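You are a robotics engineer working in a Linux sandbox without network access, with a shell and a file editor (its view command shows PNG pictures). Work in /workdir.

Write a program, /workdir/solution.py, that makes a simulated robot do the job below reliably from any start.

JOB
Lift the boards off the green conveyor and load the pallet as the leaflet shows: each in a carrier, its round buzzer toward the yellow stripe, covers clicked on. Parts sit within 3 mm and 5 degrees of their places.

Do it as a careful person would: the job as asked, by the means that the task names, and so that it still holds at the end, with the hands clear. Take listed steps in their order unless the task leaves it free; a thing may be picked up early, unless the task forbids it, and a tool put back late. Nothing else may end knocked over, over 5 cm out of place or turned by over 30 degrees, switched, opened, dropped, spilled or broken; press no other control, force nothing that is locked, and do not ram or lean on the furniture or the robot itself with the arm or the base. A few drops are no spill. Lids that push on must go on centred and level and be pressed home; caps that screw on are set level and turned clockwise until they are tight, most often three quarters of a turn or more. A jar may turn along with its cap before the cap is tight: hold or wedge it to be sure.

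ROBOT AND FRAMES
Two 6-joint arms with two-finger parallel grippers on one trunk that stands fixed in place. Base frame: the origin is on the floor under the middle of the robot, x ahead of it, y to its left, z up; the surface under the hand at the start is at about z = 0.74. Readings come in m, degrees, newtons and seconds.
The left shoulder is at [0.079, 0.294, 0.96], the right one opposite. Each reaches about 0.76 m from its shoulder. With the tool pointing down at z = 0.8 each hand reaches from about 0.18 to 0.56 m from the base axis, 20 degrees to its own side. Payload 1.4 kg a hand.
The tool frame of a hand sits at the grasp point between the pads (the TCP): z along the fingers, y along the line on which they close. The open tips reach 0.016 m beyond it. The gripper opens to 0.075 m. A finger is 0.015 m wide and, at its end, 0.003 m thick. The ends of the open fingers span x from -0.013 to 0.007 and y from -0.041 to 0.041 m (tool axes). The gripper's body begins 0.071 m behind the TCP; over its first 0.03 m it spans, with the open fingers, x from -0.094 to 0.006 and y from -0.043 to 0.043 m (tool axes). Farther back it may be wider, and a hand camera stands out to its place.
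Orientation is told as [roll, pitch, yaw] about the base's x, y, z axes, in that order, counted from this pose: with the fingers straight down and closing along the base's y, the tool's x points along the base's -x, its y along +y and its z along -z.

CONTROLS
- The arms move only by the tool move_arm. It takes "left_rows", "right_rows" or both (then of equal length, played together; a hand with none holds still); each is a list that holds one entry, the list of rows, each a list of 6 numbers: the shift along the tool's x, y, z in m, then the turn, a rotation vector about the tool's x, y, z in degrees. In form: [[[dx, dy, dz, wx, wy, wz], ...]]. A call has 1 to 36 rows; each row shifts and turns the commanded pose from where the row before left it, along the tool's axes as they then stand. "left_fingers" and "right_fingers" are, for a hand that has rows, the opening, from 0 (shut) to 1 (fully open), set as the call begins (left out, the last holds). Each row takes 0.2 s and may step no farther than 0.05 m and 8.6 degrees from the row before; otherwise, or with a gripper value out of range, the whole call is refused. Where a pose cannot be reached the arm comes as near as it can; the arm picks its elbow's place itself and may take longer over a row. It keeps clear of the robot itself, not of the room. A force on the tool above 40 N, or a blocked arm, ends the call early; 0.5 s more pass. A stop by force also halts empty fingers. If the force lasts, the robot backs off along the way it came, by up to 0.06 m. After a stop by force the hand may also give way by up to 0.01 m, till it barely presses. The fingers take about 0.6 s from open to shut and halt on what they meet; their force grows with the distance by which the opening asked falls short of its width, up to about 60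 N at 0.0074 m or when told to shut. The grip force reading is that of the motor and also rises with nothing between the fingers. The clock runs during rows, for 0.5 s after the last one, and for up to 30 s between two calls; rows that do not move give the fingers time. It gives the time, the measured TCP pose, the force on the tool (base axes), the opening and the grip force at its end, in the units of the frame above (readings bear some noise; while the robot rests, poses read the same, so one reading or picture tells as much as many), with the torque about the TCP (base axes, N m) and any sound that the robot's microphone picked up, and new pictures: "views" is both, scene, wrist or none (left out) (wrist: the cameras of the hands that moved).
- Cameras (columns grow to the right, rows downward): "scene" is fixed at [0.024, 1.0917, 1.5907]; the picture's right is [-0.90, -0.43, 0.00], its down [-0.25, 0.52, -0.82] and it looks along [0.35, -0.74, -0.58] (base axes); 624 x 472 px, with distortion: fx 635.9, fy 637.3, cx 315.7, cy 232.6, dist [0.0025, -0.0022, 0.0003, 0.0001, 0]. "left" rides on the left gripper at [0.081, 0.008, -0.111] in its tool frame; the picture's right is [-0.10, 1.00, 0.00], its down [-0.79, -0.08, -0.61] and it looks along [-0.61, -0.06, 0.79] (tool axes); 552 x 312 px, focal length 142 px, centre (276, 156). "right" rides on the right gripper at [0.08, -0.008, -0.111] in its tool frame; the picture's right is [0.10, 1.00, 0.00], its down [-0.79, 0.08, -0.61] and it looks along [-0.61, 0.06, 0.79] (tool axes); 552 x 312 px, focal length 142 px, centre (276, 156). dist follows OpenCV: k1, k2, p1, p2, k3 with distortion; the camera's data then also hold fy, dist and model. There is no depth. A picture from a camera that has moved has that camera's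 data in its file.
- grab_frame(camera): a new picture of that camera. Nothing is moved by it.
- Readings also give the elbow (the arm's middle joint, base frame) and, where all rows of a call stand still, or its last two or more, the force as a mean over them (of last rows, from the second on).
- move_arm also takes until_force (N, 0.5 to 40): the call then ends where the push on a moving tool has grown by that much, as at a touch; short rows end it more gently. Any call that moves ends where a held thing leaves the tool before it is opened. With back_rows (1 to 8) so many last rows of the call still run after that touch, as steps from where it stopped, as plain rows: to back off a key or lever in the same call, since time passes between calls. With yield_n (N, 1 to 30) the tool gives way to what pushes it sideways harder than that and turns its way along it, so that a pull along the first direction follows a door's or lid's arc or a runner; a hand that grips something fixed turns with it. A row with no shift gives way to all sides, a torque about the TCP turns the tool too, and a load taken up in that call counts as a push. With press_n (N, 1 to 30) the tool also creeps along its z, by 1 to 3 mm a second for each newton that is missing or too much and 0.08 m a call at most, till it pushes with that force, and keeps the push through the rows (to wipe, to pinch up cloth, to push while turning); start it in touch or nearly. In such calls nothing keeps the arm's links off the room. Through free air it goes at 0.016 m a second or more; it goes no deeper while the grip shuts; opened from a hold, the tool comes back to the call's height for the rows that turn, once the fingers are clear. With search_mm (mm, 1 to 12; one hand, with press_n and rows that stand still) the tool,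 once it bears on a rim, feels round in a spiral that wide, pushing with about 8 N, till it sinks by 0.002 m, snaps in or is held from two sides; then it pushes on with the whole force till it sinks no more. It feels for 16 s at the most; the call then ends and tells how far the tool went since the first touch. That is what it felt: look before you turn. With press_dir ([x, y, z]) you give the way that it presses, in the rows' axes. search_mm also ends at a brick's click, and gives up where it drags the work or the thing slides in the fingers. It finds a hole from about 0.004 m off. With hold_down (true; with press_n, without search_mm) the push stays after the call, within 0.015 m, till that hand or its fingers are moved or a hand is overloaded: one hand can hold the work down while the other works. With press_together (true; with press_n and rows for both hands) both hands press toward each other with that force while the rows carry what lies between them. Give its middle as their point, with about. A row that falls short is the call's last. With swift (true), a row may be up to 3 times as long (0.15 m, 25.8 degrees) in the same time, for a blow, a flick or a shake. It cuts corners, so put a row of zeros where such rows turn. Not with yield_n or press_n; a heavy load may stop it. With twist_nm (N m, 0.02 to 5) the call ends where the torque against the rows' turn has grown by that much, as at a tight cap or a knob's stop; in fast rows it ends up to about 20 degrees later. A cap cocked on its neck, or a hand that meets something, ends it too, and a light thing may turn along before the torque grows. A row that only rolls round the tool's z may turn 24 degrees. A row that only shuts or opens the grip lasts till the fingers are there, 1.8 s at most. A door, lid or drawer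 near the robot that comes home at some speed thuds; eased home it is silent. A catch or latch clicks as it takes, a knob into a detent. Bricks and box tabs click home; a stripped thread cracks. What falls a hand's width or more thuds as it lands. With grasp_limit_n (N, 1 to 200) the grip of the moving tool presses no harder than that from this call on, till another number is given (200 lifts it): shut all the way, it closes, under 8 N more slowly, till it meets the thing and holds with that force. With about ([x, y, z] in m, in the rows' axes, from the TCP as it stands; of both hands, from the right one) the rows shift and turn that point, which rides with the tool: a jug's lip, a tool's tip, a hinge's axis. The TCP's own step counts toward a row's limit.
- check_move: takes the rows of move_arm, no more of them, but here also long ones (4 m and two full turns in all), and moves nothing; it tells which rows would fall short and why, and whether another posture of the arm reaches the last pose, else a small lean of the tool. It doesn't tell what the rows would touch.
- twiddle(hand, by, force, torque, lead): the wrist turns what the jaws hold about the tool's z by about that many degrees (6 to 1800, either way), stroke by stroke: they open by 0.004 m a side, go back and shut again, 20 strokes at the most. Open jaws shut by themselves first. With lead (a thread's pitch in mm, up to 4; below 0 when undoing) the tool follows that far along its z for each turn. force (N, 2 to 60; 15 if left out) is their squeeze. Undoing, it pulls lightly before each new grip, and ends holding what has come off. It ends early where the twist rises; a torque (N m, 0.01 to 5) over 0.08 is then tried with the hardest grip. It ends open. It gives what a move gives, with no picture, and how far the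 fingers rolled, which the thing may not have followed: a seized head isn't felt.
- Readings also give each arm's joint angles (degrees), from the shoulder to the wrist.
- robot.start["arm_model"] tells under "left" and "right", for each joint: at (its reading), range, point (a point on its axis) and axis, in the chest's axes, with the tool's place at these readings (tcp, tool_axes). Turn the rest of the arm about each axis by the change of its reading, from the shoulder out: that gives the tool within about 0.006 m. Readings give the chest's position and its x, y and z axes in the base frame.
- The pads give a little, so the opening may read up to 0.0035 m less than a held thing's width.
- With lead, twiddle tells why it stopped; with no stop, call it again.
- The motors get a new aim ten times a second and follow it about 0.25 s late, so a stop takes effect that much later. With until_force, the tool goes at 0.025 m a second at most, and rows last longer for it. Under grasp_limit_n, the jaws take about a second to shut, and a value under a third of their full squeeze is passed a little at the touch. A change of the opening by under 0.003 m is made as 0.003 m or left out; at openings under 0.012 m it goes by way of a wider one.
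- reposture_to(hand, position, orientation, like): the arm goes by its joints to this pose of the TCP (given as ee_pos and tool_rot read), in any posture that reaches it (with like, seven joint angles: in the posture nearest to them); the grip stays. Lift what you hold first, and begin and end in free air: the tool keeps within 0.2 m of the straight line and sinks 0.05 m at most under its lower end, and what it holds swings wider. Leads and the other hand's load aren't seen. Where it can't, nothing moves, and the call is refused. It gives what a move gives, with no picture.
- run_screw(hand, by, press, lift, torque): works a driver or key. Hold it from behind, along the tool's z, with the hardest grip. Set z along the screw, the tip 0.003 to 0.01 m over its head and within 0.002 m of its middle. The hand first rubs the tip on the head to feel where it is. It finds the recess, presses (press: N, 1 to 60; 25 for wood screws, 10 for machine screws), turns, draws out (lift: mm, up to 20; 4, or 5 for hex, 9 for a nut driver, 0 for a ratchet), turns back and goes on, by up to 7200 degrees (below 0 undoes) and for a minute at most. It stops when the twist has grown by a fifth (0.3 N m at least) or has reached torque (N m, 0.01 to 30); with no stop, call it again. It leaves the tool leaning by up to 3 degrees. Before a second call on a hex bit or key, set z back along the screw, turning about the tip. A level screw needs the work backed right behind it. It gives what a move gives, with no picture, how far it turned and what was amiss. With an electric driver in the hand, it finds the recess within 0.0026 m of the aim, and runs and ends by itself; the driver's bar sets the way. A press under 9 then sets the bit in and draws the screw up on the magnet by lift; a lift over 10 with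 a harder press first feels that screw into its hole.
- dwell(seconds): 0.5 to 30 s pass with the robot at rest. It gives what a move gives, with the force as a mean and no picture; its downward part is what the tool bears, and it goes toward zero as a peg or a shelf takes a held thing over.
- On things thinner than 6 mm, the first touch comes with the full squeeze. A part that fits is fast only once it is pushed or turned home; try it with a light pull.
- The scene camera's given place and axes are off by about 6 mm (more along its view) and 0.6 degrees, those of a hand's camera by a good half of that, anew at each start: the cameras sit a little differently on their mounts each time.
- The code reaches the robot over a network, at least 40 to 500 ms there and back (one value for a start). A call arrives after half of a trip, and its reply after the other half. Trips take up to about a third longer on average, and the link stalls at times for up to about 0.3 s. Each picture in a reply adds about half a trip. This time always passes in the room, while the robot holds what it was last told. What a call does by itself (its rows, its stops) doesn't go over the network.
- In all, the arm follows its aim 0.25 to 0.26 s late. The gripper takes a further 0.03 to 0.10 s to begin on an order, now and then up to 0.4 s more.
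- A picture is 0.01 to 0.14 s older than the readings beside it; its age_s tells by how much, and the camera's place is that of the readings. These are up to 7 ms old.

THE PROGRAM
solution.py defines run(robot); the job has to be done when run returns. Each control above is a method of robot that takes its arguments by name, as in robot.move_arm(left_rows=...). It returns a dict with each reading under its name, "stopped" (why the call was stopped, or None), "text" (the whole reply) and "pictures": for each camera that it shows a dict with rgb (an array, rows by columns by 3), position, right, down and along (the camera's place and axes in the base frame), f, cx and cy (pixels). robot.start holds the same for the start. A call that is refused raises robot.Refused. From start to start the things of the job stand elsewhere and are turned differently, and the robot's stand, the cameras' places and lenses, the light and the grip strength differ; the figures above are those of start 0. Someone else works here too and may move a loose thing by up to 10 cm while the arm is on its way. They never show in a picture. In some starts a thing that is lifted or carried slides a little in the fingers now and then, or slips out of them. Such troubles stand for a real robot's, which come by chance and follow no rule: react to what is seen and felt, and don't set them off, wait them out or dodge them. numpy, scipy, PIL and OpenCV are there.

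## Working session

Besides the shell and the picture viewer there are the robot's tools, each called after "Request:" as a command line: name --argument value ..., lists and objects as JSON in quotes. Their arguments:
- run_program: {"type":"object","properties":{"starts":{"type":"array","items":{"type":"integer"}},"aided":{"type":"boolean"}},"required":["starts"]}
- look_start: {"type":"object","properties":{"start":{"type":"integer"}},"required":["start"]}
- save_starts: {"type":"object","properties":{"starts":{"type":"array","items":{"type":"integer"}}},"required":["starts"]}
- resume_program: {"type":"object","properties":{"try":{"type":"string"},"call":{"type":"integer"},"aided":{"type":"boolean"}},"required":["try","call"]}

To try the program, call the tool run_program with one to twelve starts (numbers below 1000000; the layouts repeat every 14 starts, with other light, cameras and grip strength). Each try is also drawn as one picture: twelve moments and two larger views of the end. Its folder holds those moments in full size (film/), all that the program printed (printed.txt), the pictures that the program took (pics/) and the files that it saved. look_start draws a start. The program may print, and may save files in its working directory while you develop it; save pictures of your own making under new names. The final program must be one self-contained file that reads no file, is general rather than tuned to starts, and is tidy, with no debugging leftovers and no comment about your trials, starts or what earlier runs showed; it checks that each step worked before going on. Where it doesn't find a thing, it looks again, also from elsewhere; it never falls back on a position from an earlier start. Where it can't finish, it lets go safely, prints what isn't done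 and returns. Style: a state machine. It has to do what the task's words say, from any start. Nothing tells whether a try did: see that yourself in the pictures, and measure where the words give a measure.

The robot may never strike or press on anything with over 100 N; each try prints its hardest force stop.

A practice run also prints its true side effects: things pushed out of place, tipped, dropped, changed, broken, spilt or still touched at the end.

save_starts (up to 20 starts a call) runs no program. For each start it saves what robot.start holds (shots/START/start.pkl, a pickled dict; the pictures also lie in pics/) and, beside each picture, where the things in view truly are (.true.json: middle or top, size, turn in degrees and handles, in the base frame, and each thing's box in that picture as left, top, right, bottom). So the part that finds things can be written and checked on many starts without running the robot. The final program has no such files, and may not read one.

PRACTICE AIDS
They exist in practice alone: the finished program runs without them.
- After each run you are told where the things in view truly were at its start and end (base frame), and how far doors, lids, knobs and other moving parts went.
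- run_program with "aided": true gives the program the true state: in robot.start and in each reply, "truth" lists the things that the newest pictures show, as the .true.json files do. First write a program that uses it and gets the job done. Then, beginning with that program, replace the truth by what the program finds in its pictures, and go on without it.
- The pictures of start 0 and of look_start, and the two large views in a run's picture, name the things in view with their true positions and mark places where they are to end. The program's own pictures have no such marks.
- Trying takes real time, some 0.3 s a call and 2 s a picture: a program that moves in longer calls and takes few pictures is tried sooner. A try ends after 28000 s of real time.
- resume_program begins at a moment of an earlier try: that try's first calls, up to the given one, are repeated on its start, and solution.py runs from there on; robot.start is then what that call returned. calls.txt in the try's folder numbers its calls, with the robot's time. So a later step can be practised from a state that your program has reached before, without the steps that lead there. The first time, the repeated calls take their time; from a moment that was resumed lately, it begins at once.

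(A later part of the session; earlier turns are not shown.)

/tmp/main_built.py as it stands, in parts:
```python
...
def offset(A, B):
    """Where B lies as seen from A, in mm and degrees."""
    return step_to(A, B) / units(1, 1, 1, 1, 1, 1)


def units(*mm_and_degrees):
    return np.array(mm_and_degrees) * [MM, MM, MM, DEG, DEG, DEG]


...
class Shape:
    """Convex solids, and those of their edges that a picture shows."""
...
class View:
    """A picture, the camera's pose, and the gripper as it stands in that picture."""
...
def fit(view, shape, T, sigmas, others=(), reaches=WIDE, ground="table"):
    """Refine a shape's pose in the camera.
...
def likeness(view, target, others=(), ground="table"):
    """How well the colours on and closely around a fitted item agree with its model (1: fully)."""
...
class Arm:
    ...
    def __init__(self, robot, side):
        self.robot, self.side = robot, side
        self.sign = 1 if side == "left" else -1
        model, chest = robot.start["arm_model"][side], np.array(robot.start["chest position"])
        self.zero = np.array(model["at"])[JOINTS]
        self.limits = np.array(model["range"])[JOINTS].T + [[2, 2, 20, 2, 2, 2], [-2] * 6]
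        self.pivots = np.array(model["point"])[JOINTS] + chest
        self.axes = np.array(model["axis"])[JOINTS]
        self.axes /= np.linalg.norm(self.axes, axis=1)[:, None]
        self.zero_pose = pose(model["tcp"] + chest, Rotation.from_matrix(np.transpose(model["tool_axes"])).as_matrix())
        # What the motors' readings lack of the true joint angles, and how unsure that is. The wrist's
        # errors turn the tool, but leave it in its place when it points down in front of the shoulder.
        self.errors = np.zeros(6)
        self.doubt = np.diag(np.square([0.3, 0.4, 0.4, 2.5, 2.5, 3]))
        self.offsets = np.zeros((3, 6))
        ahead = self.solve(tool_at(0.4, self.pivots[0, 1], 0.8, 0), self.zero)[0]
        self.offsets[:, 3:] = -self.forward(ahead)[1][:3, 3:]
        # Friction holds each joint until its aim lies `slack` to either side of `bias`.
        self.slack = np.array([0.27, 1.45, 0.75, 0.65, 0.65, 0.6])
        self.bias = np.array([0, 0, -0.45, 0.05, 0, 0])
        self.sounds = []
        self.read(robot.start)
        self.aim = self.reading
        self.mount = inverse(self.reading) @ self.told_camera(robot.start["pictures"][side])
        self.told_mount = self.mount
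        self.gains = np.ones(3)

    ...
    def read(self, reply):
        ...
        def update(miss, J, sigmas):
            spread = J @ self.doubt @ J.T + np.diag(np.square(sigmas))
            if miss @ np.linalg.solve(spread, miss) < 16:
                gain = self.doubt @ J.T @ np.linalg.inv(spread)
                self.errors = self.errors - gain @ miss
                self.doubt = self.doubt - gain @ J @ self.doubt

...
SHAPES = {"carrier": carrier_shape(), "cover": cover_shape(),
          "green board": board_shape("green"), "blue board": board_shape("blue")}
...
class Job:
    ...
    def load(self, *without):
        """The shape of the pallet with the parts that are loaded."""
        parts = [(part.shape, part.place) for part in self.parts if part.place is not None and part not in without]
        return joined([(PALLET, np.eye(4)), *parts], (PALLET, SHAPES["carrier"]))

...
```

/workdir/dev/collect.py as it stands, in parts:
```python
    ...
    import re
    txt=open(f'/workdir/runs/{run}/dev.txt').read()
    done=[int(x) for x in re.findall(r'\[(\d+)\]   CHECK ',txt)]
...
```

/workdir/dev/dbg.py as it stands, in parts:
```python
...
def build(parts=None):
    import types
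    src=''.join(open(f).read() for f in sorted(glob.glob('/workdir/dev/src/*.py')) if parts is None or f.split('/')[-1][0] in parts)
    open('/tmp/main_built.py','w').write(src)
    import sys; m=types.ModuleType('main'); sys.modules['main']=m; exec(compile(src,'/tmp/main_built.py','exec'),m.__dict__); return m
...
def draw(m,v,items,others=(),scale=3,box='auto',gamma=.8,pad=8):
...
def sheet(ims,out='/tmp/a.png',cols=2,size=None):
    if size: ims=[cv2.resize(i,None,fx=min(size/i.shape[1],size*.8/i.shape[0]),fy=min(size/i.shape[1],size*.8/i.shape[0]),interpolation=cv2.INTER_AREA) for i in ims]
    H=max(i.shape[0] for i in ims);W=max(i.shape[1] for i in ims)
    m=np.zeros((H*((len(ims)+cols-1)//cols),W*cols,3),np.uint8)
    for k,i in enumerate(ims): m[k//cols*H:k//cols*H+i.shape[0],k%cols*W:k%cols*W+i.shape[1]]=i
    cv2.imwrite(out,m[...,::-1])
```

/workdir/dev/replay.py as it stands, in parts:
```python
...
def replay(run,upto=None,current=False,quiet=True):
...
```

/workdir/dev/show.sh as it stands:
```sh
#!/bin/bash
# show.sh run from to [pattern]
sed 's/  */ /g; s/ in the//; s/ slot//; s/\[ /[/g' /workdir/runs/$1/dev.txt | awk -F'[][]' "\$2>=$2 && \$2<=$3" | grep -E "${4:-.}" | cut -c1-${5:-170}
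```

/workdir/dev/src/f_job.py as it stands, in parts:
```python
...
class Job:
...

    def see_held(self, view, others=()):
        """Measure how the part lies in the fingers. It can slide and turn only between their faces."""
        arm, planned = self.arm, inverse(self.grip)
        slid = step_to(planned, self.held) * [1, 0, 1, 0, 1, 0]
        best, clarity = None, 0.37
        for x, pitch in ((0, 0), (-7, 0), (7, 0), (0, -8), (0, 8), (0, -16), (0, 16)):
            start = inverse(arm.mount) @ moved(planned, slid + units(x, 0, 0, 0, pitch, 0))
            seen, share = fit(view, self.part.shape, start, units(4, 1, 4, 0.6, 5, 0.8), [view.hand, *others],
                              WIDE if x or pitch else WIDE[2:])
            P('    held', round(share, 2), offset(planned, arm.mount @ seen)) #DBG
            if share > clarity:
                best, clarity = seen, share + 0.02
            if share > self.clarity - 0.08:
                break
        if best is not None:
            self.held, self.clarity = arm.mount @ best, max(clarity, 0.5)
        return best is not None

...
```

```bash
cd /workdir/dev; ./show.sh 022_start2 96 156 "." 150 | grep -v "colour" | head -90
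```

```text
[96] judge 0.75 0.82 [630.54 -459.39 735.96 -0.26 0.35 31.1 ]
[96] GRASP carrier right
[98] judge 0.67 0.76 [632.73 -455.67 737.33 -0.38 0.15 31.26]
[98] above [-2.65 -4.13 25.42 -0.03 -0.27 -0.28]
[100] judge 0.7 0.78 [632.8 -455.21 737.87 -0.19 0.19 31.25]
[100] above [1.37 -2.7 21.94 -0.54 -0.43 0.12]
[102] judge 0.65 0.79 [633.65 -455.01 738.62 -0.23 0.06 31.11]
[102] above [-0.43 -2.09 18.93 -0.44 -0.02 0.04]
[103] down [3.89 -4.98 18.11 -0.95 -1.11 -0.32]
[104] down [4.24 -5.26 17.82 -1.11 -1.11 -0.33]
[105] down [8.03 -5.78 18.15 -1.34 -2.21 0.02]
[106] opening 0.0
[109] APPROACH carrier right
[109] plan right -36 121 [633.85 -455.07 739.11 -0.23 0.02 31.08] ([0.653, -0.474, 0.753], 33.0, 0, [0.74, 0.766])
[111] judge 0.75 0.79 [657.83 -474.91 740.15 -0.21 0.18 33.07]
[111] APPROACH carrier right
[111] FIND carrier right
[113] judge 0.62 0.89 [657.04 -474.55 739.74 -0. 0.03 34.48]
[113] judge 0.39 0.34 [402.69 -126.27 739.97 0.01 0.02 -13.79]
[113] APPROACH carrier right
[113] FIND carrier right
[115] judge 0.71 0.95 [652.17 -477.68 739.75 -0.03 0.08 33.01]
[115] APPROACH carrier right
[115] FIND carrier right
[117] judge 0.68 0.36 [403.56 -116.32 739.82 0.23 -0.02 -11.6 ]
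[117] judge 0.49 0.3 [438.93 21.38 738.77 -0.4 -0.05 -11.85]
[117] judge 0.36 0.3 [758.69 -95.73 739.94 0.01 0.01 -58.53]
[117] FIND carrier right
[119] judge 0.38 0.75 [651.2 -500.3 740.1 0.02 0.01 -51.54]
[119] APPROACH carrier right
[119] plan right -40 124 [651.2 -500.3 740.1 0.02 0.01 -51.54] ([0.653, -0.474, 0.753], 33.0, 0, [0.74, 0.766])
[121] judge 0.54 0.5 [653.36 -502.84 738.41 -0.17 -0.22 -56.81]
[121] judge 0.18 0.39 [661.63 -476.28 739.68 0.02 0.1 -16.2 ]
[121] GRASP carrier right
[123] judge 0.1 0.39 [672.46 -529.06 739.87 -0. 0.03 -64.71]
[123] APPROACH carrier right
[123] plan right -40 124 [653.62 -502.9 738.99 -0.15 -0.28 -56.83] ([0.653, -0.474, 0.753], 33.0, 0, [0.74, 0.766])
[125] judge 0.31 0.42 [669.42 -523.11 740.14 -0.07 0.01 -60.15]
[125] judge 0.15 0.34 [670.74 -473.82 739.41 0.05 0.04 -21.45]
[125] judge 0.06 0.34 [628.6 -504.35 739.78 0.02 0.04 -92.46]
[125] SEEK carrier right
[127] judge 0.19 0.47 [640.12 -477.63 736.53 -1.66 -0.84 -83.96]
[127] judge 0.08 0.49 [671.88 -476.33 736.14 -0.41 5.68 -4.53]
[129] judge 0.16 0.57 [666.44 -484.65 739.42 -0.44 -0.26 -102.15]
[129] judge 0.11 0.57 [691.79 -475.33 737.25 0.98 5.27 -8.84]
[131] judge 0.22 0.51 [637.65 -484.73 738.95 -3.92 -0.37 -86.56]
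[131] judge 0.12 0.49 [663.17 -477.33 736.69 0.57 2.86 -5.52]
[133] judge 0.23 0.54 [640.36 -474.5 738.46 -0.84 1.17 -84.54]
[133] judge 0.21 0.55 [669.31 -473.71 737.95 1.46 1.87 -10.14]
[133] FIND carrier right
[135] judge 0.5 0.88 [657.92 -475.39 739.85 0.03 0.02 34.6 ]
[135] judge 0.42 0.34 [403.64 -126.21 739.93 0.01 0.03 -13.76]
[135] APPROACH carrier right
[135] FIND carrier right
[137] judge 0.57 0.95 [650.99 -476.83 739.84 -0.05 0.09 34.05]
[137] APPROACH carrier right
[137] FIND carrier right
[137] CHOOSE carrier right
[137] FIND blue board middle
[140] judge 0.49 0.85 [522.88 500.52 798.69 0.12 -0.08 -7.12]
[140] judge 0.32 0.75 [522.98 500.36 798.73 -0.17 -0.23 172.83]
[140] APPROACH blue board middle
[140] plan left -12 83 [522.88 500.52 798.69 0.12 -0.08 -7.12] ([0.521, 0.496, 0.805], -6.0, 0, [0.798, 0.811])
[142] judge 0.7 0.83 [514.89 564.92 799.61 0.17 -0.37 24.98]
[142] judge 0.49 0.62 [516.52 564.52 796.98 0.11 -0.06 -154.93]
[142] APPROACH blue board middle
[142] plan left -18 92 [514.65 564.78 799.04 0.13 -0.3 24.99] ([0.513, 0.561, 0.805], 26.0, 0, [0.798, 0.811])
[144] judge 0.62 0.74 [511.76 566.12 799.5 0.21 -0.2 25.07]
[144] judge 0.49 0.53 [513.59 566. 795.64 0.13 0.04 -154.78]
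[144] bar 23 [0.45 1.05 3.64]
[144] GRASP blue board middle
[146] judge 0.57 0.7 [512.64 564.21 799.91 0.15 -0.26 24.65]
[146] above [-1.37 2.91 10.14 0.11 0.45 0.51]
[148] judge 0.54 0.67 [513.37 562.79 799.31 0.05 -0.19 24.44]
[148] above [-2.18 2.52 6.92 -0.04 0.45 0.02]
[150] judge 0.56 0.69 [513.3 562.12 799.7 0.06 -0.24 24.53]
[150] above [0.07 2.58 7.16 0.03 0.05 -0.05]
[151] down [-4.45 2. -5.65 -0.04 0.75 0.34]
[152] opening 0.0578
[155] APPROACH blue board middle
[155] plan left -16 89 [513.05 561.94 799.11 0.03 -0.15 24.53] ([0.513, 0.559, 0.805], 27.0, 0, [0.798, 0.811])
```

```bash
cd /workdir/dev; ./show.sh 022_start2 225 322 "." 150 | grep -v "colour\|pallet" | head -120
```

```text
[225] held 0.61 [0.87 -0.09 -0.49 -0.1 -0.1 -0.11]
[225] SET_DOWN cover middle
[231] CHOOSE cover middle
[231] APPROACH cover middle
[231] plan right -18 69 [330. -310. 740. 0. 0. 0.] ([0.322, -0.311, 0.758], 1.0, 0, [0.74, 0.776])
[233] judge 0.83 0.96 [322.7 -313.34 739.2 -0.22 -0.02 1.9 ]
[233] GRASP cover middle
[235] judge 0.88 0.97 [322.94 -313.63 738.95 -0.13 -0.07 1.76]
[235] above [-4.23 0.94 81.95 0.22 1.55 0.65]
[236] down [-8.73 -0.12 61.49 -0.05 2.2 -0.12]
[237] down [-10.9 0.94 58.72 0.23 2.6 -0.04]
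[238] down [-12.27 0.84 57.61 0.3 2.7 0.29]
[239] opening 0.0
[242] APPROACH cover middle
[242] plan right -18 69 [323.44 -313.62 739.17 -0.12 -0.09 1.76] ([0.322, -0.311, 0.758], 1.0, 0, [0.74, 0.776])
[244] judge 0.87 0.96 [323.3 -313.03 739.18 -0.18 -0.07 1.92]
[244] GRASP cover middle
[246] judge 0.83 0.96 [323.92 -313.31 739.28 -0.07 -0.05 1.75]
[246] above [-17.04 1.96 70.8 0.13 3.22 0.03]
[247] down [-20.87 2.32 49.7 0.35 3.75 0.23]
[248] down [-25.03 1.01 46.69 0.23 4.24 0.1 ]
[249] down [-26.46 2.05 43.96 0.33 4.45 0.12]
[250] opening 0.0
[253] APPROACH cover middle
[253] plan right -18 69 [324.18 -313.31 739.42 -0.07 -0.07 1.75] ([0.322, -0.311, 0.758], 1.0, 0, [0.74, 0.776])
[255] judge 0.86 0.96 [323.82 -313.22 739.31 -0.12 -0.03 1.9 ]
[255] GRASP cover middle
[257] judge 0.82 0.96 [324.43 -313.56 739.17 -0.06 -0.13 1.69]
[257] above [-29.97 2.12 58.12 0.25 5.35 0.14]
[258] down [-35.17 2.56 38.85 0.41 5.59 0. ]
[259] down [-37.51 2.31 36.91 0.4 5.78 0. ]
[260] down [-39.94 2.69 35.07 0.4 5.99 0. ]
[261] opening 0.0
[264] APPROACH cover middle
[264] plan right -18 69 [324.67 -313.56 739.3 -0.06 -0.15 1.69] ([0.322, -0.311, 0.758], 1.0, 0, [0.74, 0.776])
[266] judge 0.84 0.96 [324.25 -313.34 739.66 -0.04 -0.06 1.78]
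[266] GRASP cover middle
[268] judge 0.84 0.95 [324.82 -313.34 739.39 -0. -0.16 1.8 ]
[268] above [-43.85 2.92 47.54 0.43 6.95 -0.14]
[270] judge 0.83 0.95 [325.44 -313.64 739.23 0.08 -0.15 1.18]
[270] above [-47.44 2.84 42.33 0.37 7.17 0.61]
[272] judge 0.79 0.94 [324.87 -313.6 739.47 0.06 -0.19 1.57]
[272] above [-45.49 2.71 39.87 0.4 7.11 -0.34]
[273] down [-51.73 3.39 26.01 0.62 7.41 -0. ]
[274] down [-15.04 0.71 33.27 0.01 3.49 0.55]
[275] down [-50.73 3.63 23.99 0.53 7.41 -0.03]
[276] opening 0.0
[279] APPROACH cover middle
[279] plan right -16 67 [324.99 -313.62 739.52 0.06 -0.19 1.57] ([0.322, -0.311, 0.758], 1.0, 0, [0.74, 0.776])
[281] judge 0.86 0.96 [324.9 -312.62 739.95 -0.12 -0.07 2.17]
[281] GRASP cover middle
[283] judge 0.82 0.95 [325.14 -312.96 739.4 0.05 -0.15 1.92]
[283] above [-46.5 3.79 37.83 0.24 7.33 0.58]
[285] judge 0.82 0.95 [326.15 -313.79 739.35 0.2 -0.2 1.24]
[285] above [-32.99 2.92 33.92 0.19 5.93 0.73]
[287] judge 0.78 0.95 [325.44 -313.66 739.36 0.08 -0.12 0.96]
[287] above [-43.33 1.8 32.05 0.47 6.93 0.31]
[288] down [-45.55 2.57 17.5 0.41 6.84 -0.38]
[289] down [-22.7 1.26 18.96 0.14 4.33 0.17]
[290] down [-41.97 2.52 15.94 0.39 6.44 0.02]
[291] opening 0.0
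[294] APPROACH cover middle
[294] plan right -16 67 [325.59 -313.67 739.45 0.07 -0.13 0.96] ([0.322, -0.311, 0.758], 1.0, 0, [0.74, 0.776])
[296] judge 0.83 0.96 [325.44 -313.93 739.89 -0.09 -0.15 1.79]
[296] GRASP cover middle
[298] judge 0.74 0.95 [325.82 -312.78 739.73 0.02 -0.14 1.87]
[298] above [-38.48 1.14 30.24 0.23 6.51 0.21]
[299] down [-43.76 3.05 11.87 0.41 6.85 0.01]
[300] down [-29.89 2.98 10.79 0.63 5.35 0.16]
[301] down [-28.32 1.78 11.24 0.26 4.94 -0.02]
[302] opening 0.0126
[303] held 0.77 [29.59 -0.17 -8.5 0.02 -5.53 0.1 ]
[303] CARRY cover middle
[305] reply STOP stopped in row 13 (right hand): the held thing left the tool; the commanded pose is now the measured one
[305] RECOVER cover middle
[307] SEEK cover middle
[309] judge 0.83 0.76 [384.12 -56.62 754.52 -0.22 -0.32 -11.17]
[309] judge 0.04 0.64 [345.14 -103.35 738.55 3.45 1.47 -26.73]
[309] judge 0.17 0.46 [406.67 -122.45 737.31 -0.29 1.96 -2.42]
[309] judge 0.79 0.76 [383.96 -56.56 754.72 -0.4 -0.23 -11.22]
[309] judge 0.05 0.61 [337.76 -93.66 757.46 4.97 0.23 -31.22]
[309] judge 0.12 0.68 [346.45 12.97 751.56 -2.99 -1.74 -72.26]
[309] judge 0.21 0.73 [371.58 -53.16 768.92 0.11 1.42 -12.47]
[309] judge 0.05 0.55 [327.36 -81.55 776.96 -0.99 -0.5 -19.6 ]
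[309] sought [384.12 -56.62 754.52 -0.22 -0.32 -11.17] [-20.91 -80.77 -19.06 -0.16 -0.37 0.89] ([0.383, -0.059, 0.771], -12.0, 0, [0.753, 0.789])
[309] APPROACH cover middle
[310] plan left -6 70 [384.12 -56.62 754.52 -0.22 -0.32 -11.17] ([0.383, -0.059, 0.771], -12.0, 0, [0.753, 0.789])
[312] judge 0.73 0.75 [381.76 -61.58 752.8 -0.66 -0.54 -11.99]
[312] GRASP cover middle
[314] judge 0.77 0.73 [381.51 -62.07 752.96 -0.01 -0.47 -12.05]
[314] above [1.2 2.41 16.59 -0.42 -0.13 0.35]
[316] judge 0.78 0.72 [382.09 -61.46 753.17 0.38 -0.45 -12.07]
[316] above [-0.48 -0.22 14.37 -0.29 0.1 0.06]
[317] down [0.55 -0.63 1.02 -0.24 -0.09 0.06]
[318] opening 0.013
[319] held 0.72 [-0.93 -0.07 -1.49 0.03 0.36 -0.11]
[319] CARRY cover middle
[322] carrier 0.8 [-0.44 0.09 0.03]
[322] held 0.66 [-0.97 0.01 -1.79 -0.02 0.35 0.06]
[322] miss [1.24 -3.85 48.67 0.19 0.3 -0.12] [3.8 -3.6 -1.3] ([0.421, 0.011, 0.839], -13.0, 1, [0.82, 0.857])
[322] SEAT cover middle
```

```bash
cd /workdir/dev; cat > t45.py <<'E'
from dbg import *
import sys
L=pickle.load(open(f'/workdir/runs/{sys.argv[1]}/log.pkl','rb')); side=sys.argv[2]
for i in range(int(sys.argv[3]),int(sys.argv[4])+1):
    n,k,r=L[i]
    if n=='move_arm' and side+'_rows' in k: print(i,len(k[side+'_rows'][0]),r[side+'_ee_pos'],r[side+'_tool_rot'],r[side+'_joint angles'],r[side+'_force'],r['time_s'])
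print(L[int(sys.argv[4])][2]['text'])
E
python3 t45.py 022_start2 right 225 238;  python3 t45.py 022_start2 right 95 105 | head -12
```

```text
226 10 [0.6147, -0.0195, 0.85] [-4.1, -40.0, 7.7] [30.4, 66.3, 0.0, 37.8, 39.5, 108.4, 18.2] [-1.4, -0.8, -1.6] 389.4
227 17 [0.3055, -0.309, 0.8625] [-2.3, -40.8, 2.3] [-1.8, -26.7, 0.0, 159.6, 6.3, 89.6, -3.1] [1.9, 0.4, 0.2] 393.5
228 10 [0.2957, -0.3088, 0.8336] [-2.0, -37.3, 2.2] [-1.9, -20.8, 0.0, 162.6, 0.8, 89.5, -3.2] [1.2, 0.7, 1.3] 394.6
229 20 [0.2967, -0.312, 0.8338] [-2.0, -37.4, 1.4] [-2.7, -20.5, 0.0, 162.4, 0.7, 89.5, -3.3] [-0.1, 0.7, 1.5] 398.3
230 3 [0.2977, -0.3122, 0.8342] [-2.1, -37.6, 1.5] [-2.7, -20.5, 0.0, 162.4, 0.4, 89.5, -3.3] [-0.7, 1.2, 0.6] 399.8
231 9 [0.3028, -0.3128, 0.9563] [-2.1, -38.2, 1.6] [-2.8, -32.8, 0.0, 138.8, 35.8, 89.5, -3.4] [-0.8, 0.6, -1.1] 402.3
232 9 [0.3251, -0.3085, 0.8922] [-1.5, -14.7, 2.0] [-0.9, -2.2, 0.0, 126.4, 41.0, 90.8, -2.8] [-1.0, 0.1, 0.2] 405.0
234 13 [0.314, -0.3128, 0.8596] [-1.3, -14.2, 3.9] [-2.0, -0.9, 0.0, 133.2, 33.3, 89.9, -5.7] [-0.4, 0.5, 1.0] 408.7
236 21 [0.3102, -0.3135, 0.8389] [-1.6, -13.7, 3.3] [-2.0, 1.5, 0.0, 136.3, 28.4, 90.3, -5.1] [-0.7, 0.1, 1.1] 414.0
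237 17 [0.3083, -0.3127, 0.8362] [-1.3, -13.3, 3.3] [-2.0, 1.8, 0.0, 136.6, 28.2, 90.1, -5.1] [-0.5, -0.4, 1.4] 418.1
238 16 [0.307, -0.3129, 0.8351] [-1.2, -13.2, 3.6] [-2.1, 1.9, 0.0, 137.0, 27.9, 89.9, -5.5] [-0.2, -0.3, 0.7] 422.0
time_s: 422.0
left_ee_pos: [0.3, 0.3326, 0.9549]
left_tool_rot: [-0.4, -3.9, 0.7]
left_force: [0.2, -0.8, -0.4]
left_moment: [0.03, -0.01, 0.04]
left_gripper_width: 0.0362
left_grasp_force: 0.1
left_joint angles: [-7.2, -0.3, 0.0, 110.0, 66.4, 89.2, -6.4]
left_elbow: [0.079, 0.302, 1.224]
right_ee_pos: [0.307, -0.3129, 0.8351]
right_tool_rot: [-1.2, -13.2, 3.6]
right_force: [-0.2, -0.3, 0.7]
right_moment: [-0.06, 0.01, 0.0]
right_gripper_width: 0.0359
right_grasp_force: 0.0
right_joint angles: [-2.1, 1.9, 0.0, 137.0, 27.9, 89.9, -5.5]
right_elbow: [0.0891, -0.3009, 1.2241]
right joints allow a turn about the tool's z of: [130.0, -120.0]
chest position: [-0.0001, -0.0001, 0.9601]
chest axes: [[1.0, 0.0, 0.0], [0.0, 1.0, 0.0], [0.0, 0.0, 1.0]]
95 19 [0.6027, -0.4672, 0.8201] [0.8, -31.7, 32.0] [-21.3, 66.2, 0.0, 40.3, 53.9, 64.6, -49.1] [-3.6, 1.9, 0.6] 160.6
97 7 [0.6128, -0.469, 0.786] [-0.1, -32.0, 31.9] [-21.0, 70.6, 0.0, 39.6, 49.1, 65.1, -48.3] [-5.7, 2.4, 0.1] 163.2
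99 2 [0.6154, -0.4653, 0.782] [-0.5, -32.0, 32.6] [-20.5, 70.9, 0.0, 40.0, 48.1, 65.3, -48.2] [-1.0, 0.4, 2.0] 164.7
101 2 [0.614, -0.4652, 0.7791] [-0.4, -31.7, 32.3] [-20.5, 70.9, 0.0, 40.4, 47.9, 65.6, -48.1] [-2.9, 0.2, -0.2] 166.2
103 7 [0.619, -0.4655, 0.7775] [-1.1, -32.8, 32.3] [-20.4, 71.0, 0.0, 41.1, 45.7, 65.3, -47.4] [-0.1, 0.3, 4.9] 168.8
104 7 [0.6194, -0.4655, 0.7772] [-1.3, -32.8, 32.4] [-20.4, 71.0, 0.0, 41.1, 45.6, 65.3, -47.5] [-2.9, -0.1, 6.2] 170.8
105 7 [0.6226, -0.4643, 0.7769] [-1.6, -33.9, 32.9] [-20.4, 70.8, 0.0, 42.0, 44.1, 64.5, -47.6] [-2.4, -1.2, 8.2] 172.9
time_s: 172.9
left_ee_pos: [0.2982, 0.3331, 0.9537]
left_tool_rot: [-0.4, -3.5, 1.5]
left_force: [1.2, 0.0, 0.7]
left_moment: [-0.01, -0.04, -0.03]
```

```bash
cd /workdir/dev; cat > t46.py <<'E'
from dbg import *
import sys,re,collections,os
L=pickle.load(open(f'/workdir/runs/022_start2/log.pkl','rb'))
for i in (227,228,229): print([l for l in L[i][2]['text'].split('\n') if not re.match(r'(left|right)_|chest|time_s',l)], [k for k in L[i][2] if not k.startswith(('left_','right_'))])
C=collections.Counter()
for d in sorted(glob.glob('/workdir/runs/02[12]*')+glob.glob('/workdir/runs/017*')):
    for i,(n,k,r) in enumerate(pickle.load(open(d+'/log.pkl','rb'))):
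        for l in r['text'].split('\n'):
            if not re.match(r'(left|right)_|chest|time_s',l): C[re.sub(r'-?[\d.]+','#',l)[:150]]+=1
for k,v in C.most_common(): print(v,k)
r=L[0][2]['arm_model']['right']; print(r['range'])
E
python3 t46.py
```

```text
["right joints allow a turn about the tool's z of: [130.0, -120.0]"] ['stopped', 'text', 'time_s', "right joints allow a turn about the tool's z of", 'chest position', 'chest axes', 'truth', 'pictures']
["right hand out of reach, approached as far as the arm can: row 2 (row 2: the arm would meet the robot's body; short by 0.003 m and 0.0 degrees)", "right joints allow a turn about the tool's z of: [110.0, -100.0]"] ['stopped', 'text', 'time_s', 'right hand out of reach, approached as far as the arm can', "right joints allow a turn about the tool's z of", 'chest position', 'chest axes', 'truth', 'pictures']
["right hand out of reach, approached as far as the arm can: row 15 (row 15: the arm would meet the robot's body; short by 0.004 m and 0.0 degrees)", "right joints allow a turn about the tool's z of: [110.0, -110.0]"] ['stopped', 'text', 'time_s', 'right hand out of reach, approached as far as the arm can', "right joints allow a turn about the tool's z of", 'chest position', 'chest axes', 'truth', 'pictures']
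1814 taken
1321 right joints allow a turn about the tool's z of: [#, #]
1266 left joints allow a turn about the tool's z of: [#, #]
187 stops so far: #
63 stops so far: #, the hardest at # N
36 heard: snap
7 stopped in row # (left hand): the arm was blocked; the commanded pose is now the measured one
4 stopped in row # (right hand): the held thing left the tool; the commanded pose is now the measured one
2 heard: pop
2 right hand out of reach, approached as far as the arm can: row # (row #: the arm would meet the robot's body; short by # m and # degrees)
1 stopped in row # (left hand): the force on the tool passed its limit at # N (the readings are from after the stop); the commanded pose is now the meas
1 stopped in row # (left hand): the held thing left the tool; the commanded pose is now the measured one
1 stopped in row # (right hand): the arm was blocked; the commanded pose is now the measured one
[[-148.0, 173.0], [-88.0, 118.0], [0.0, 0.0], [2.0, 175.0], [-88.0, 88.0], [2.0, 178.0], [-118.0, 118.0]]
```

```bash
cd /workdir/dev; ./show.sh 022_start9 50 90 "miss|to |held|CHECKED" 130 | head -64;  ./show.sh 022_start9 310 320 "pressed|reply|CHECKED" 200; ./show.sh 022_start5 44 53 "plan|judge|above|GRASP" 140
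```

```text
[51] held 0.6 [5.18 0.3 -1.99 -0.1 -1.31 -0.44]
[54] held 0.61 [1.68 -0.37 -0.01 0.32 -0.02 0.39]
[54] miss [-6.71 -3.36 40.1 0.09 2.13 0.89] [-1.1 -4.1 -0.9] ([0.404, 0.117, 0.807], 12.0, 2, [0.791, 0.822])
[55] to 21.2 [-3.3 -2.5 -2.81 -0.59 0.83 0.1 ] [0.44 0.96 0.65 -1.41 1.07 0.68]
[56] held 0.6 [-1.73 -0.09 0.96 -0.02 0.94 -0.06]
[56] miss [-6.15 -1.78 19.22 -0.9 1.87 -0.29] [0.2 -0.9 0.7] ([0.407, 0.119, 0.785], 11.0, 1, [0.77, 0.799])
[57] to 13.2 [-2.11 -1.12 -0.36 -0.34 0.49 0.13] [0.07 -1.39 0.77 -1.59 1.12 -0.61]
[58] held 0.61 [-1.39 -0.13 0.89 -0.19 0.91 0. ]
[58] miss [-2.74 -0.08 12.35 -0.48 0.6 0.33] [0.6 1.7 -1.5] ([0.409, 0.121, 0.778], 12.0, 0, [0.765, 0.791])
[59] to 10.8 [-2.47 -2.34 -1.6 -0.44 0.37 -0.06] [-0.3 -1.26 0.26 -1.48 0.95 0.25]
[60] held 0.65 [-1.76 -0.1 0.51 0.14 0.33 -0.08]
[60] miss [-3.31 -0.8 9.19 -0.1 -0.13 0.22] [0.4 1.1 -1.4] ([0.409, 0.12, 0.775], 12.0, 0, [0.762, 0.789])
[61] to 2.2 [1.22 1.34 3.65 0.21 -0.37 -0.05] [-0.34 1.36 -1.18 -1.42 -0.15 0.6 ]
[62] held 0.64 [-1.73 -0.13 0.57 -0.01 0.15 -0.04]
[62] miss [1.56 0.96 6.65 0.07 -0.62 -0.03] [-4.5 -5.3 0.7] ([0.414, 0.123, 0.773], 11.0, 1, [0.759, 0.786])
[63] to 18.2 [-1.39 -0.31 -7.07 -0.38 0.4 0.1 ] [-0.36 -2.17 -1.2 0.4 -0.65 0.69]
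[64] held 0.61 [-1.57 -0.07 0.95 -0.11 0.9 0.01]
[64] miss [-1.15 -0.01 10.99 -0.49 1.27 0.15] [-0.1 0.4 -3.5] ([0.411, 0.121, 0.777], 12.0, 1, [0.763, 0.79])
[65] to 4.0 [0.07 0.34 -0.39 0.13 0.1 -0.03] [0.07 -1.74 0.61 -1.38 1.16 0.62]
[66] held 0.57 [-0.49 -0.3 0.34 -0.08 0.73 0.22]
[66] miss [1.94 0.39 3.28 0.25 0.01 0.27] [2.9 2.6 -1.1] ([0.413, 0.122, 0.77], 11.0, 1, [0.756, 0.783])
[67] to -2.5 [-0.47 1.94 2.09 0.13 -0.24 0.23] [0.23 1.26 0.35 -1.2 0.96 0.74]
[68] held 0.66 [4.99 0.45 -1.58 0.02 -0.37 -0.31]
[68] miss [7.33 0.46 -1.26 0.42 -1.35 -0.58] [-2.5 -2.8 2.8] ([0.413, 0.121, 0.767], 11.0, 1, [0.753, 0.781])
[69] to 18.2 [-0.23 1.2 -1.16 0.15 0.33 0.27] [0.46 -1.99 -0.78 0.1 -0.22 -0.47]
[70] held 0.65 [-1.53 -0.1 0.96 -0.06 0.81 -0.01]
[70] miss [-5.37 -0.04 18.66 -0.15 1.71 0.53] [-0.6 1. -1.7] ([0.407, 0.12, 0.784], 12.0, 1, [0.77, 0.798])
[71] to 13.2 [1.42 0.73 2.74 0.2 -0.25 0.13] [0.11 1.15 0.67 -1.32 1.13 -0.35]
[72] held 0.66 [1.02 -0.47 0.46 0.33 -0. 0.23]
[72] miss [5.52 2.99 16.62 0.8 -1.08 0.58] [0.2 0.7 0.6] ([0.414, 0.125, 0.783], 12.0, 1, [0.769, 0.797])
[73] to 13.2 [0.49 0.52 1.02 -0.13 -0.1 0.09] [0.12 0.93 -0.55 -0.09 0.97 0.83]
[74] held 0.6 [-1.48 -0.22 0.98 -0.08 0.83 -0.12]
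[74] miss [0.18 -0.02 14.78 -0.56 0.75 -0.17] [-2.7 -4.7 -0.7] ([0.412, 0.122, 0.78], 11.0, 0, [0.767, 0.794])
[75] to 13.3 [0.07 -0.46 -1.85 -0.12 0.03 -0.04] [-0.23 -2.04 0.69 -1.28 0.74 -0.42]
[76] held 0.64 [-1.12 -0.16 0.89 -0.15 0.78 -0.01]
[76] miss [1.82 0.7 11. -0.25 0.12 0.14] [0.4 3.1 -1.2] ([0.413, 0.122, 0.777], 12.0, 0, [0.763, 0.79])
[77] to 4.0 [1.95 0.48 3.61 0.13 -0.42 -0.04] [-0.29 1.23 0.85 -1.34 0.09 0.01]
[78] held 0.63 [-1.45 -0.21 0.89 -0.18 0.87 -0.01]
[78] miss [4.52 0.53 8.62 0.19 -0.43 -0.03] [-0.9 -0.9 1.4] ([0.416, 0.123, 0.774], 11.0, 1, [0.76, 0.789])
[79] to 18.2 [-0.17 -1.5 -3.52 -0.03 0.18 -0.35] [0.56 -2.19 0.42 0.34 0.26 0.52]
[80] held 0.57 [-1.74 -0.2 1.21 -0.07 0.74 -0.11]
[80] miss [-0.81 -3.63 13.99 -0.07 0.23 -0.77] [3. 3.3 -1.5] ([0.412, 0.118, 0.779], 11.0, 0, [0.766, 0.793])
[81] to 12.5 [-0.77 -0.77 -0.78 -0.16 0.06 -0.1 ] [0.47 -0.98 0.37 -1.32 -0.22 -0.56]
[82] held 0.6 [-0.9 -0.18 0.86 -0.11 0.72 -0.02]
[82] miss [-2.1 -1.17 11.72 -0.06 0.02 -0.05] [1.5 0.7 -1.4] ([0.41, 0.12, 0.778], 11.0, 0, [0.764, 0.791])
[83] to 4.7 [1.49 1. 3.42 0.35 -0.56 -0.05] [0.47 1.43 0.02 -0.75 -0.38 -0.27]
[84] held 0.62 [-1.81 -0.13 0.65 0.02 0.12 -0.03]
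[84] miss [-0.82 1.31 8.71 0.59 -1.18 -0.03] [0.4 -0.3 0.3] ([0.411, 0.122, 0.775], 11.0, 1, [0.76, 0.789])
[85] to -2.5 [2.07 -0.77 2.55 -0.22 -0.33 0.02] [0.08 1. -0.47 -0.02 -0.74 -0.05]
[86] held 0.68 [4.95 0.48 -1.53 0.03 -0.41 -0.32]
[86] miss [5.56 1.12 -1.63 -0.19 -0.93 -0. ] [-1.9 -2.7 -0.1] ([0.411, 0.122, 0.766], 12.0, 0, [0.753, 0.78])
[89] CHECKED carrier left [-0.3 0.54 0.06 -0.08 -0.12 0.15] 1.5 [] ([0.411, 0.122, 0.766], 12.0, 0, [0.753, 0.779])
[312] pressed 24 [1.8 1.4 25.6] [] [0.19 7.99 5.99 11. -2.38 0.33]
[313] reply STOP stopped in row 9 (right hand): the arm was blocked; the commanded pose is now the measured one
[313] pressed 32 [-1.2 -0.3 4. ] [] [0. 0. 0. 0. 0. 0.]
[317] CHECKED cover right [-1.59 -0.17 2.19 -0.93 -0.56 0.35] 1.64 [] ([0.454, -0.083, 0.792], 12.0, 0, [0.773, 0.81])
[44] judge 0.8 0.73 [471.09 -17.38 754.86 -0.51 -0.59 0.36]
[46] judge 0.77 0.91 [532.93 -348.58 739.1 -0.01 0.04 -2.58]
[46] judge 0.71 0.88 [459.79 -467.15 740.68 -0.09 0.12 -14. ]
[46] judge 0.79 0.91 [533.41 -348.5 738.61 -0.01 0.02 -2.52]
[46] plan right -28 63 [532.93 -348.58 739.1 -0.01 0.04 -2.58] ([0.532, -0.345, 0.753], -2.0, 0, [0.74, 0.766])
[48] judge 0.78 0.84 [535.24 -345.41 738.24 -0.26 0.05 -2.53]
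[48] judge 0.08 0.6 [463.47 -459.73 739.84 0.04 -0.02 10.18]
[48] GRASP carrier left
[50] plan right -28 63 [535.69 -345.43 738.68 -0.23 -0.01 -2.58] ([0.521, -0.285, 0.753], -1.0, 0, [0.74, 0.766])
[52] judge 0.67 0.78 [525.62 -285.31 739.32 -0.11 0.15 -1.07]
[52] judge 0.1 0.59 [461.09 -463.42 740.09 -0.04 0. 18.07]
[52] plan right -28 63 [525.85 -285.3 739.55 -0.09 0.12 -1.11] ([0.521, -0.285, 0.753], -1.0, 0, [0.74, 0.766])
```

```bash
cd /workdir/dev; cat > t47.py <<'E'
from replay import *
m,job,fits=replay('022_start9',87)
F=[f for f in fits if f['by']=='see_held']; ims=[]
for c in (84,86,51):
    f=[f for f in F if f['call']==c][0]; print(c,f['q'],m.likeness(f['view'],(f['shape'],f['T']),f['others']))
    ims+= [draw(m,f['view'],[(f['shape'],f['T'])],f['others'],4,box=(190,60,370,230))]
    ims+=[draw(m,f['view'],[],[],4,box=(190,60,370,230))]
sheet(ims,cols=2,size=600)
E
python3 t47.py
```

```text
84 0.6215110935371151 0.5667993793848675
86 0.6788896421477999 0.5809402055364667
51 0.6003038656221606 0.8184814448307196
```

View /tmp/a.png

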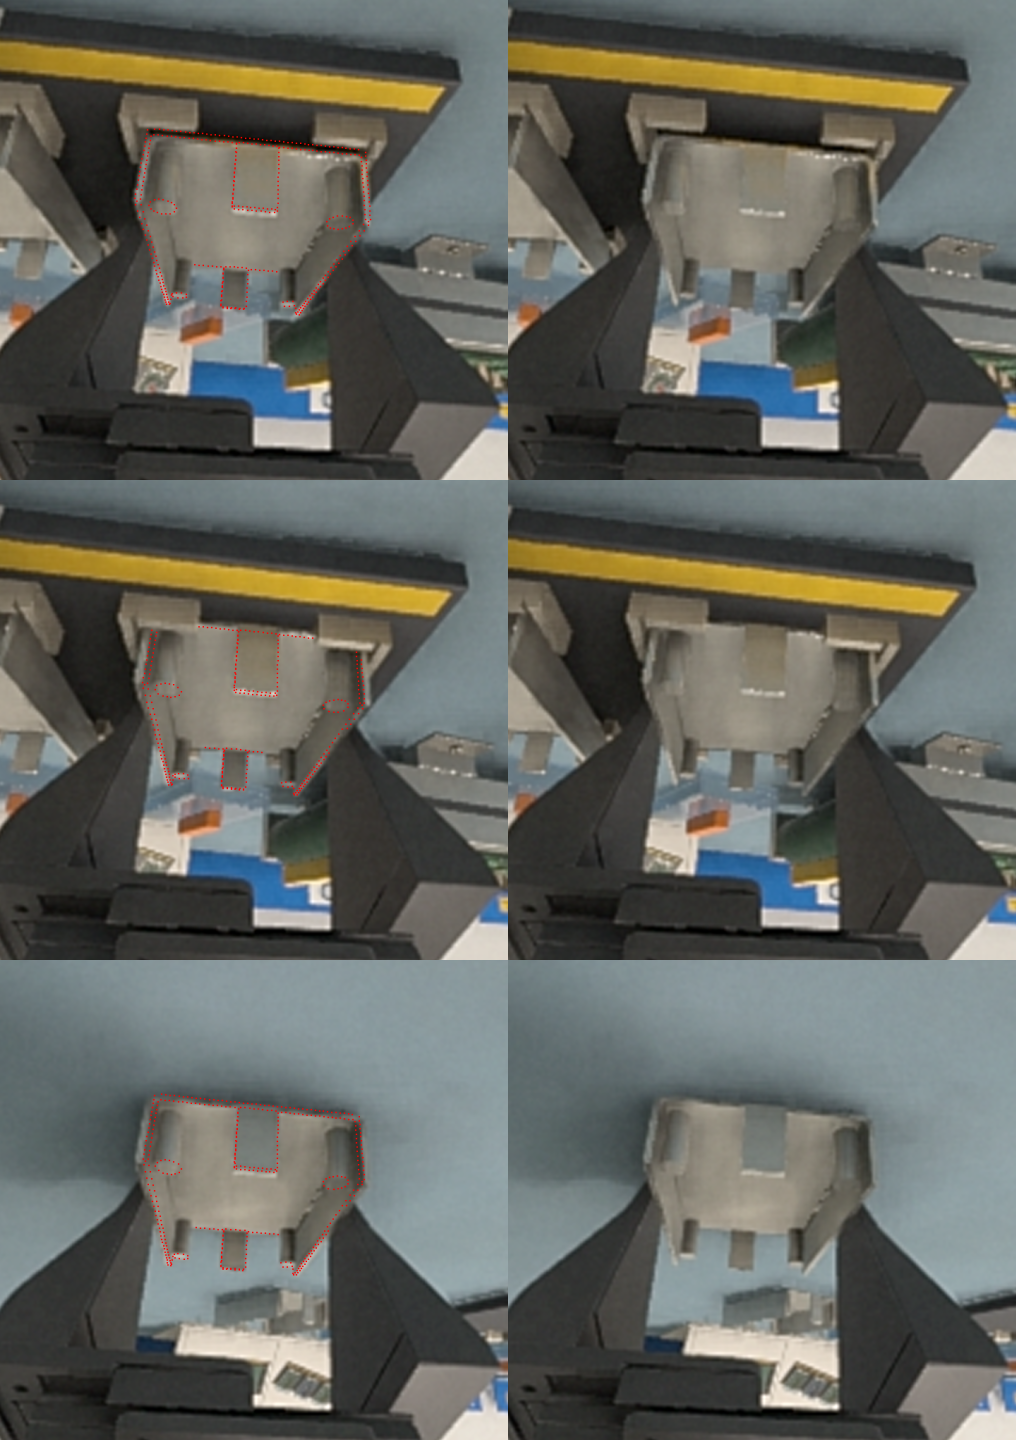

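```bash
cd /workdir/dev; cat > held_set.py <<'E'
# collect held-carrier pictures with the fits made
from replay import *
import copy
out=[]
for run in sys.argv[2:]:
    L=open(f'/workdir/runs/{run}/dev.txt').read().split('\n')
    upto=next(int(l.split()[0][1:-1]) for l in L if 'board' in l)
    m,job,fits=replay(run,upto)
    seen=set()
    for f in fits:
        if f['name']=='carrier' and (f['by'],f['call']) not in seen:
            seen.add((f['by'],f['call'])); v=f['view']
            out.append(dict(run=run,call=f['call'],by=f['by'],rgb=v.rgb.astype(np.float16),focal=v.focal,centre=v.centre,camera=f['camera'],hand=(v.hand[0].__dict__,v.hand[1]),T0=f['T0'],T=f['T'],q=f['q'],mount=f['mount'],
                 others=[(s.__dict__,T) for s,T in f['others'] if s is not v.hand[0]],truth=[t for t in f['truth'] if 'carrier' in t['name'] or 'pallet' in t['name']]))
pickle.dump(out,open(sys.argv[1],'wb'))
E
(python3 held_set.py /tmp/h1.pkl 022_start9 021_start7 022_start5 021_start8 &  python3 held_set.py /tmp/h2.pkl 021_start6 021_start2 022_start6 022_start2; wait); ls -la /tmp/h?.pkl
```

```text
-rw-r--r-- 1 agent agent 176896519 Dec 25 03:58 /tmp/h1.pkl
-rw-r--r-- 1 agent agent 238069930 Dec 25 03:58 /tmp/h2.pkl
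```

```bash
cd /workdir/dev; cat > hs.py <<'E'
from dbg import *
m=build()
def load():
    D=pickle.load(open('/tmp/h1.pkl','rb'))+pickle.load(open('/tmp/h2.pkl','rb'))
    def sh(d): s=m.Shape(); s.__dict__.update(d); return s
    eps=[]; last=None
    for d in D:
        v=m.View(dict(rgb=d['rgb'].astype(np.float32),f=d['focal'],cx=d['centre'][0]+.5,cy=d['centre'][1]+.5),1,d['camera'],(sh(d['hand'][0]),d['hand'][1]))
        d['view']=v; d['others']=[v.hand]+[(sh(s),T) for s,T in d['others']]; del d['rgb']
        if d['by']=='see_held':
            if last!='see_held': eps.append([])
            eps[-1].append(d)
        last=d['by']
    return D,eps
E
cat > t48.py <<'E'
from hs import *
D,eps=load(); S=m.SHAPES['carrier']
import collections
cols=collections.defaultdict(list)
for e in eps:
    T0=e[0]['T0']; tilt=np.degrees(np.arccos(abs((e[0]['mount']@T0)[2,2])))
    r=[m.fit(d['view'],S,T0,m.units(4,1,4,.6,5,.8),d['others'],(1.5,1.5,1.5)) for d in e[:6]]
    print(e[0]['run'],e[0]['call'],round(tilt),len(e),'narrow x',np.array([m.offset(T0,T)[0] for T,q in r]).round(1),'q',np.array([q for T,q in r]).round(2),'was',np.array([m.offset(T0,d['T'])[0] for d in e[:6]]).round(1))
E
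python3 t48.py
```

```text
022_start9 28 14 6 narrow x [ 0.9 -0.2 -0.3 -0.3 -0.3 -0.2] q [0.58 0.6  0.63 0.62 0.6  0.61] was [ 2.7 -0.6 -1.  -1.  -1.1  2.2]
022_start9 51 30 18 narrow x [ 0.2 -0.3 -1.4 -1.  -1.6 -1.6] q [0.53 0.54 0.6  0.61 0.61 0.57] was [ 5.5  2.  -1.4 -1.1 -1.5 -1.4]
022_start9 101 16 6 narrow x [ 0.1  0.1 -0.1 -0.  -1.1 -0.8] q [0.6  0.64 0.67 0.69 0.69 0.67] was [ 0.4  0.2 -0.2 -0.  -1.2 -0.7]
021_start7 28 42 24 narrow x [2.3 0.8 0.5 0.4 0.4 0.3] q [0.51 0.58 0.64 0.66 0.69 0.6 ] was [ 2.4  3.6  0.5  0.4  0.4 -2.5]
021_start7 89 16 11 narrow x [ 0.6 -0.2 -0.3 -0.2 -0.2 -0.2] q [0.5  0.56 0.59 0.59 0.61 0.58] was [ 1.7 -1.  -1.3 -1.3 -1.3 -1.3]
021_start7 124 6 6 narrow x [-0.2 -0.2 -0.3 -0.2 -0.4  0.1] q [0.49 0.58 0.61 0.59 0.54 0.59] was [ 1.9  1.1 -0.3 -0.2  1.3  0.9]
022_start5 28 8 7 narrow x [ 0.8 -0.2 -0.2 -0.2 -0.1 -0.1] q [0.54 0.57 0.6  0.66 0.63 0.6 ] was [ 2.3 -0.2 -0.2 -0.2 -0.2 -0.1]
022_start5 59 28 6 narrow x [-0.1  0.6  0.1 -0.2 -0.3 -0.2] q [0.57 0.53 0.5  0.54 0.55 0.55] was [ 2.7  1.1 -0.3 -0.6  3.  -0.1]
022_start5 82 6 6 narrow x [ 0.3 -0.3 -0.4 -0.3 -0.1 -0.4] q [0.56 0.61 0.68 0.66 0.64 0.61] was [ 1.5  1.2 -0.4 -0.3 -0.2  1.4]
021_start8 28 42 10 narrow x [-0.7 -0.4 -0.6 -0.8 -0.9 -0.7] q [0.64 0.62 0.68 0.73 0.7  0.64] was [ 2.4  3.6 -0.3 -0.5 -0.7 -0.6]
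021_start8 59 14 6 narrow x [ 0.1  0.2  0.1  0.1 -0.4 -0.4] q [0.65 0.68 0.66 0.68 0.64 0.61] was [ 3.3  0.  -0.3 -0.4 -0.3  2.9]
021_start8 84 6 6 narrow x [ 0.1 -0.4 -0.7 -0.5 -0.3 -0.2] q [0.65 0.64 0.67 0.69 0.69 0.61] was [ 1.9 -0.5 -0.8 -0.5 -0.8 -0.3]
021_start6 30 42 23 narrow x [ 2.2  1.5  0.2  0.2 -0.1 -0.7] q [0.53 0.64 0.72 0.72 0.56 0.55] was [ 2.5  3.5 -2.9 -3.1 -3.  -0.1]
021_start6 89 42 26 narrow x [-0.1  1.  -1.5 -1.4 -1.3 -1.4] q [0.5  0.49 0.59 0.6  0.6  0.61] was [-0.6  5.1  1.9  1.9  1.8  1.8]
021_start6 152 16 6 narrow x [ 0.1  0.2  0.1  0.1 -0.7 -0.2] q [0.55 0.62 0.61 0.65 0.69 0.66] was [ 3.   0.3 -0.2 -0.1 -1.  -0.2]
021_start6 175 20 8 narrow x [ 0.4  0.6  0.1 -0.2  0.   0.2] q [0.58 0.62 0.69 0.68 0.69 0.71] was [ 0.4  1.5  0.4 -0.3 -0.2  0.4]
021_start2 28 40 21 narrow x [-1.   0.1 -0.7 -0.8 -0.8 -1.2] q [0.67 0.62 0.55 0.54 0.64 0.6 ] was [-1.1  3.3  2.8  2.6 -0.5  2.6]
021_start2 82 40 6 narrow x [ 0.6  0.7  1.3 -0.8 -1.  -0.3] q [0.62 0.6  0.59 0.55 0.63 0.6 ] was [1.8 3.  2.5 2.1 0.8 3.3]
021_start2 108 10 6 narrow x [ 0.8 -0.6 -0.5 -0.5 -0.4  0.2] q [0.57 0.63 0.65 0.67 0.67 0.63] was [ 1.1 -0.7 -0.8 -0.7 -0.9 -0. ]
021_start2 135 38 5 narrow x [ 3.6 -1.  -2.  -2.4 -1.3] q [0.56 0.57 0.57 0.67 0.56] was [ 4.1  2.2 -2.7 -3.6 -3.4]
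022_start6 28 16 6 narrow x [ 0.1  0.4  0.5  0.7 -0.3  0.3] q [0.58 0.64 0.6  0.64 0.7  0.66] was [ 2.8  0.4  0.4 -0.2 -0.4  0.4]
022_start6 50 6 7 narrow x [0.5 0.3 0.2 0.3 0.3 0.5] q [0.66 0.68 0.69 0.74 0.74 0.67] was [0.3 0.3 0.1 0.  0.3 0.5]
022_start6 76 14 6 narrow x [ 0.2  0.2  0.1  0.1 -0.6 -0.1] q [0.55 0.6  0.61 0.62 0.64 0.65] was [ 1.9  0.2 -0.7 -0.4 -0.7 -0.1]
022_start6 101 6 6 narrow x [0.3 0.5 0.5 0.5 0.2 0.5] q [0.59 0.65 0.66 0.7  0.68 0.63] was [3.  0.6 0.5 0.5 0.6 0.5]
022_start2 28 10 6 narrow x [ 1.  -0.   0.1  0.1 -0.7  0. ] q [0.61 0.65 0.71 0.72 0.69 0.66] was [ 2.7  0.  -0.3  0.1 -0.3  0.6]
022_start2 50 6 8 narrow x [-0.2 -0.3 -0.2 -0.2 -0.2 -0.2] q [0.61 0.66 0.66 0.69 0.69 0.7 ] was [-0.2 -0.3 -0.3 -0.3 -0.2 -0.3]
022_start2 78 10 6 narrow x [ 0.2  0.4  0.4  0.5 -0.2  0.6] q [0.63 0.68 0.71 0.71 0.7  0.65] was [2.3 0.5 0.2 0.5 0.2 0.7]
```

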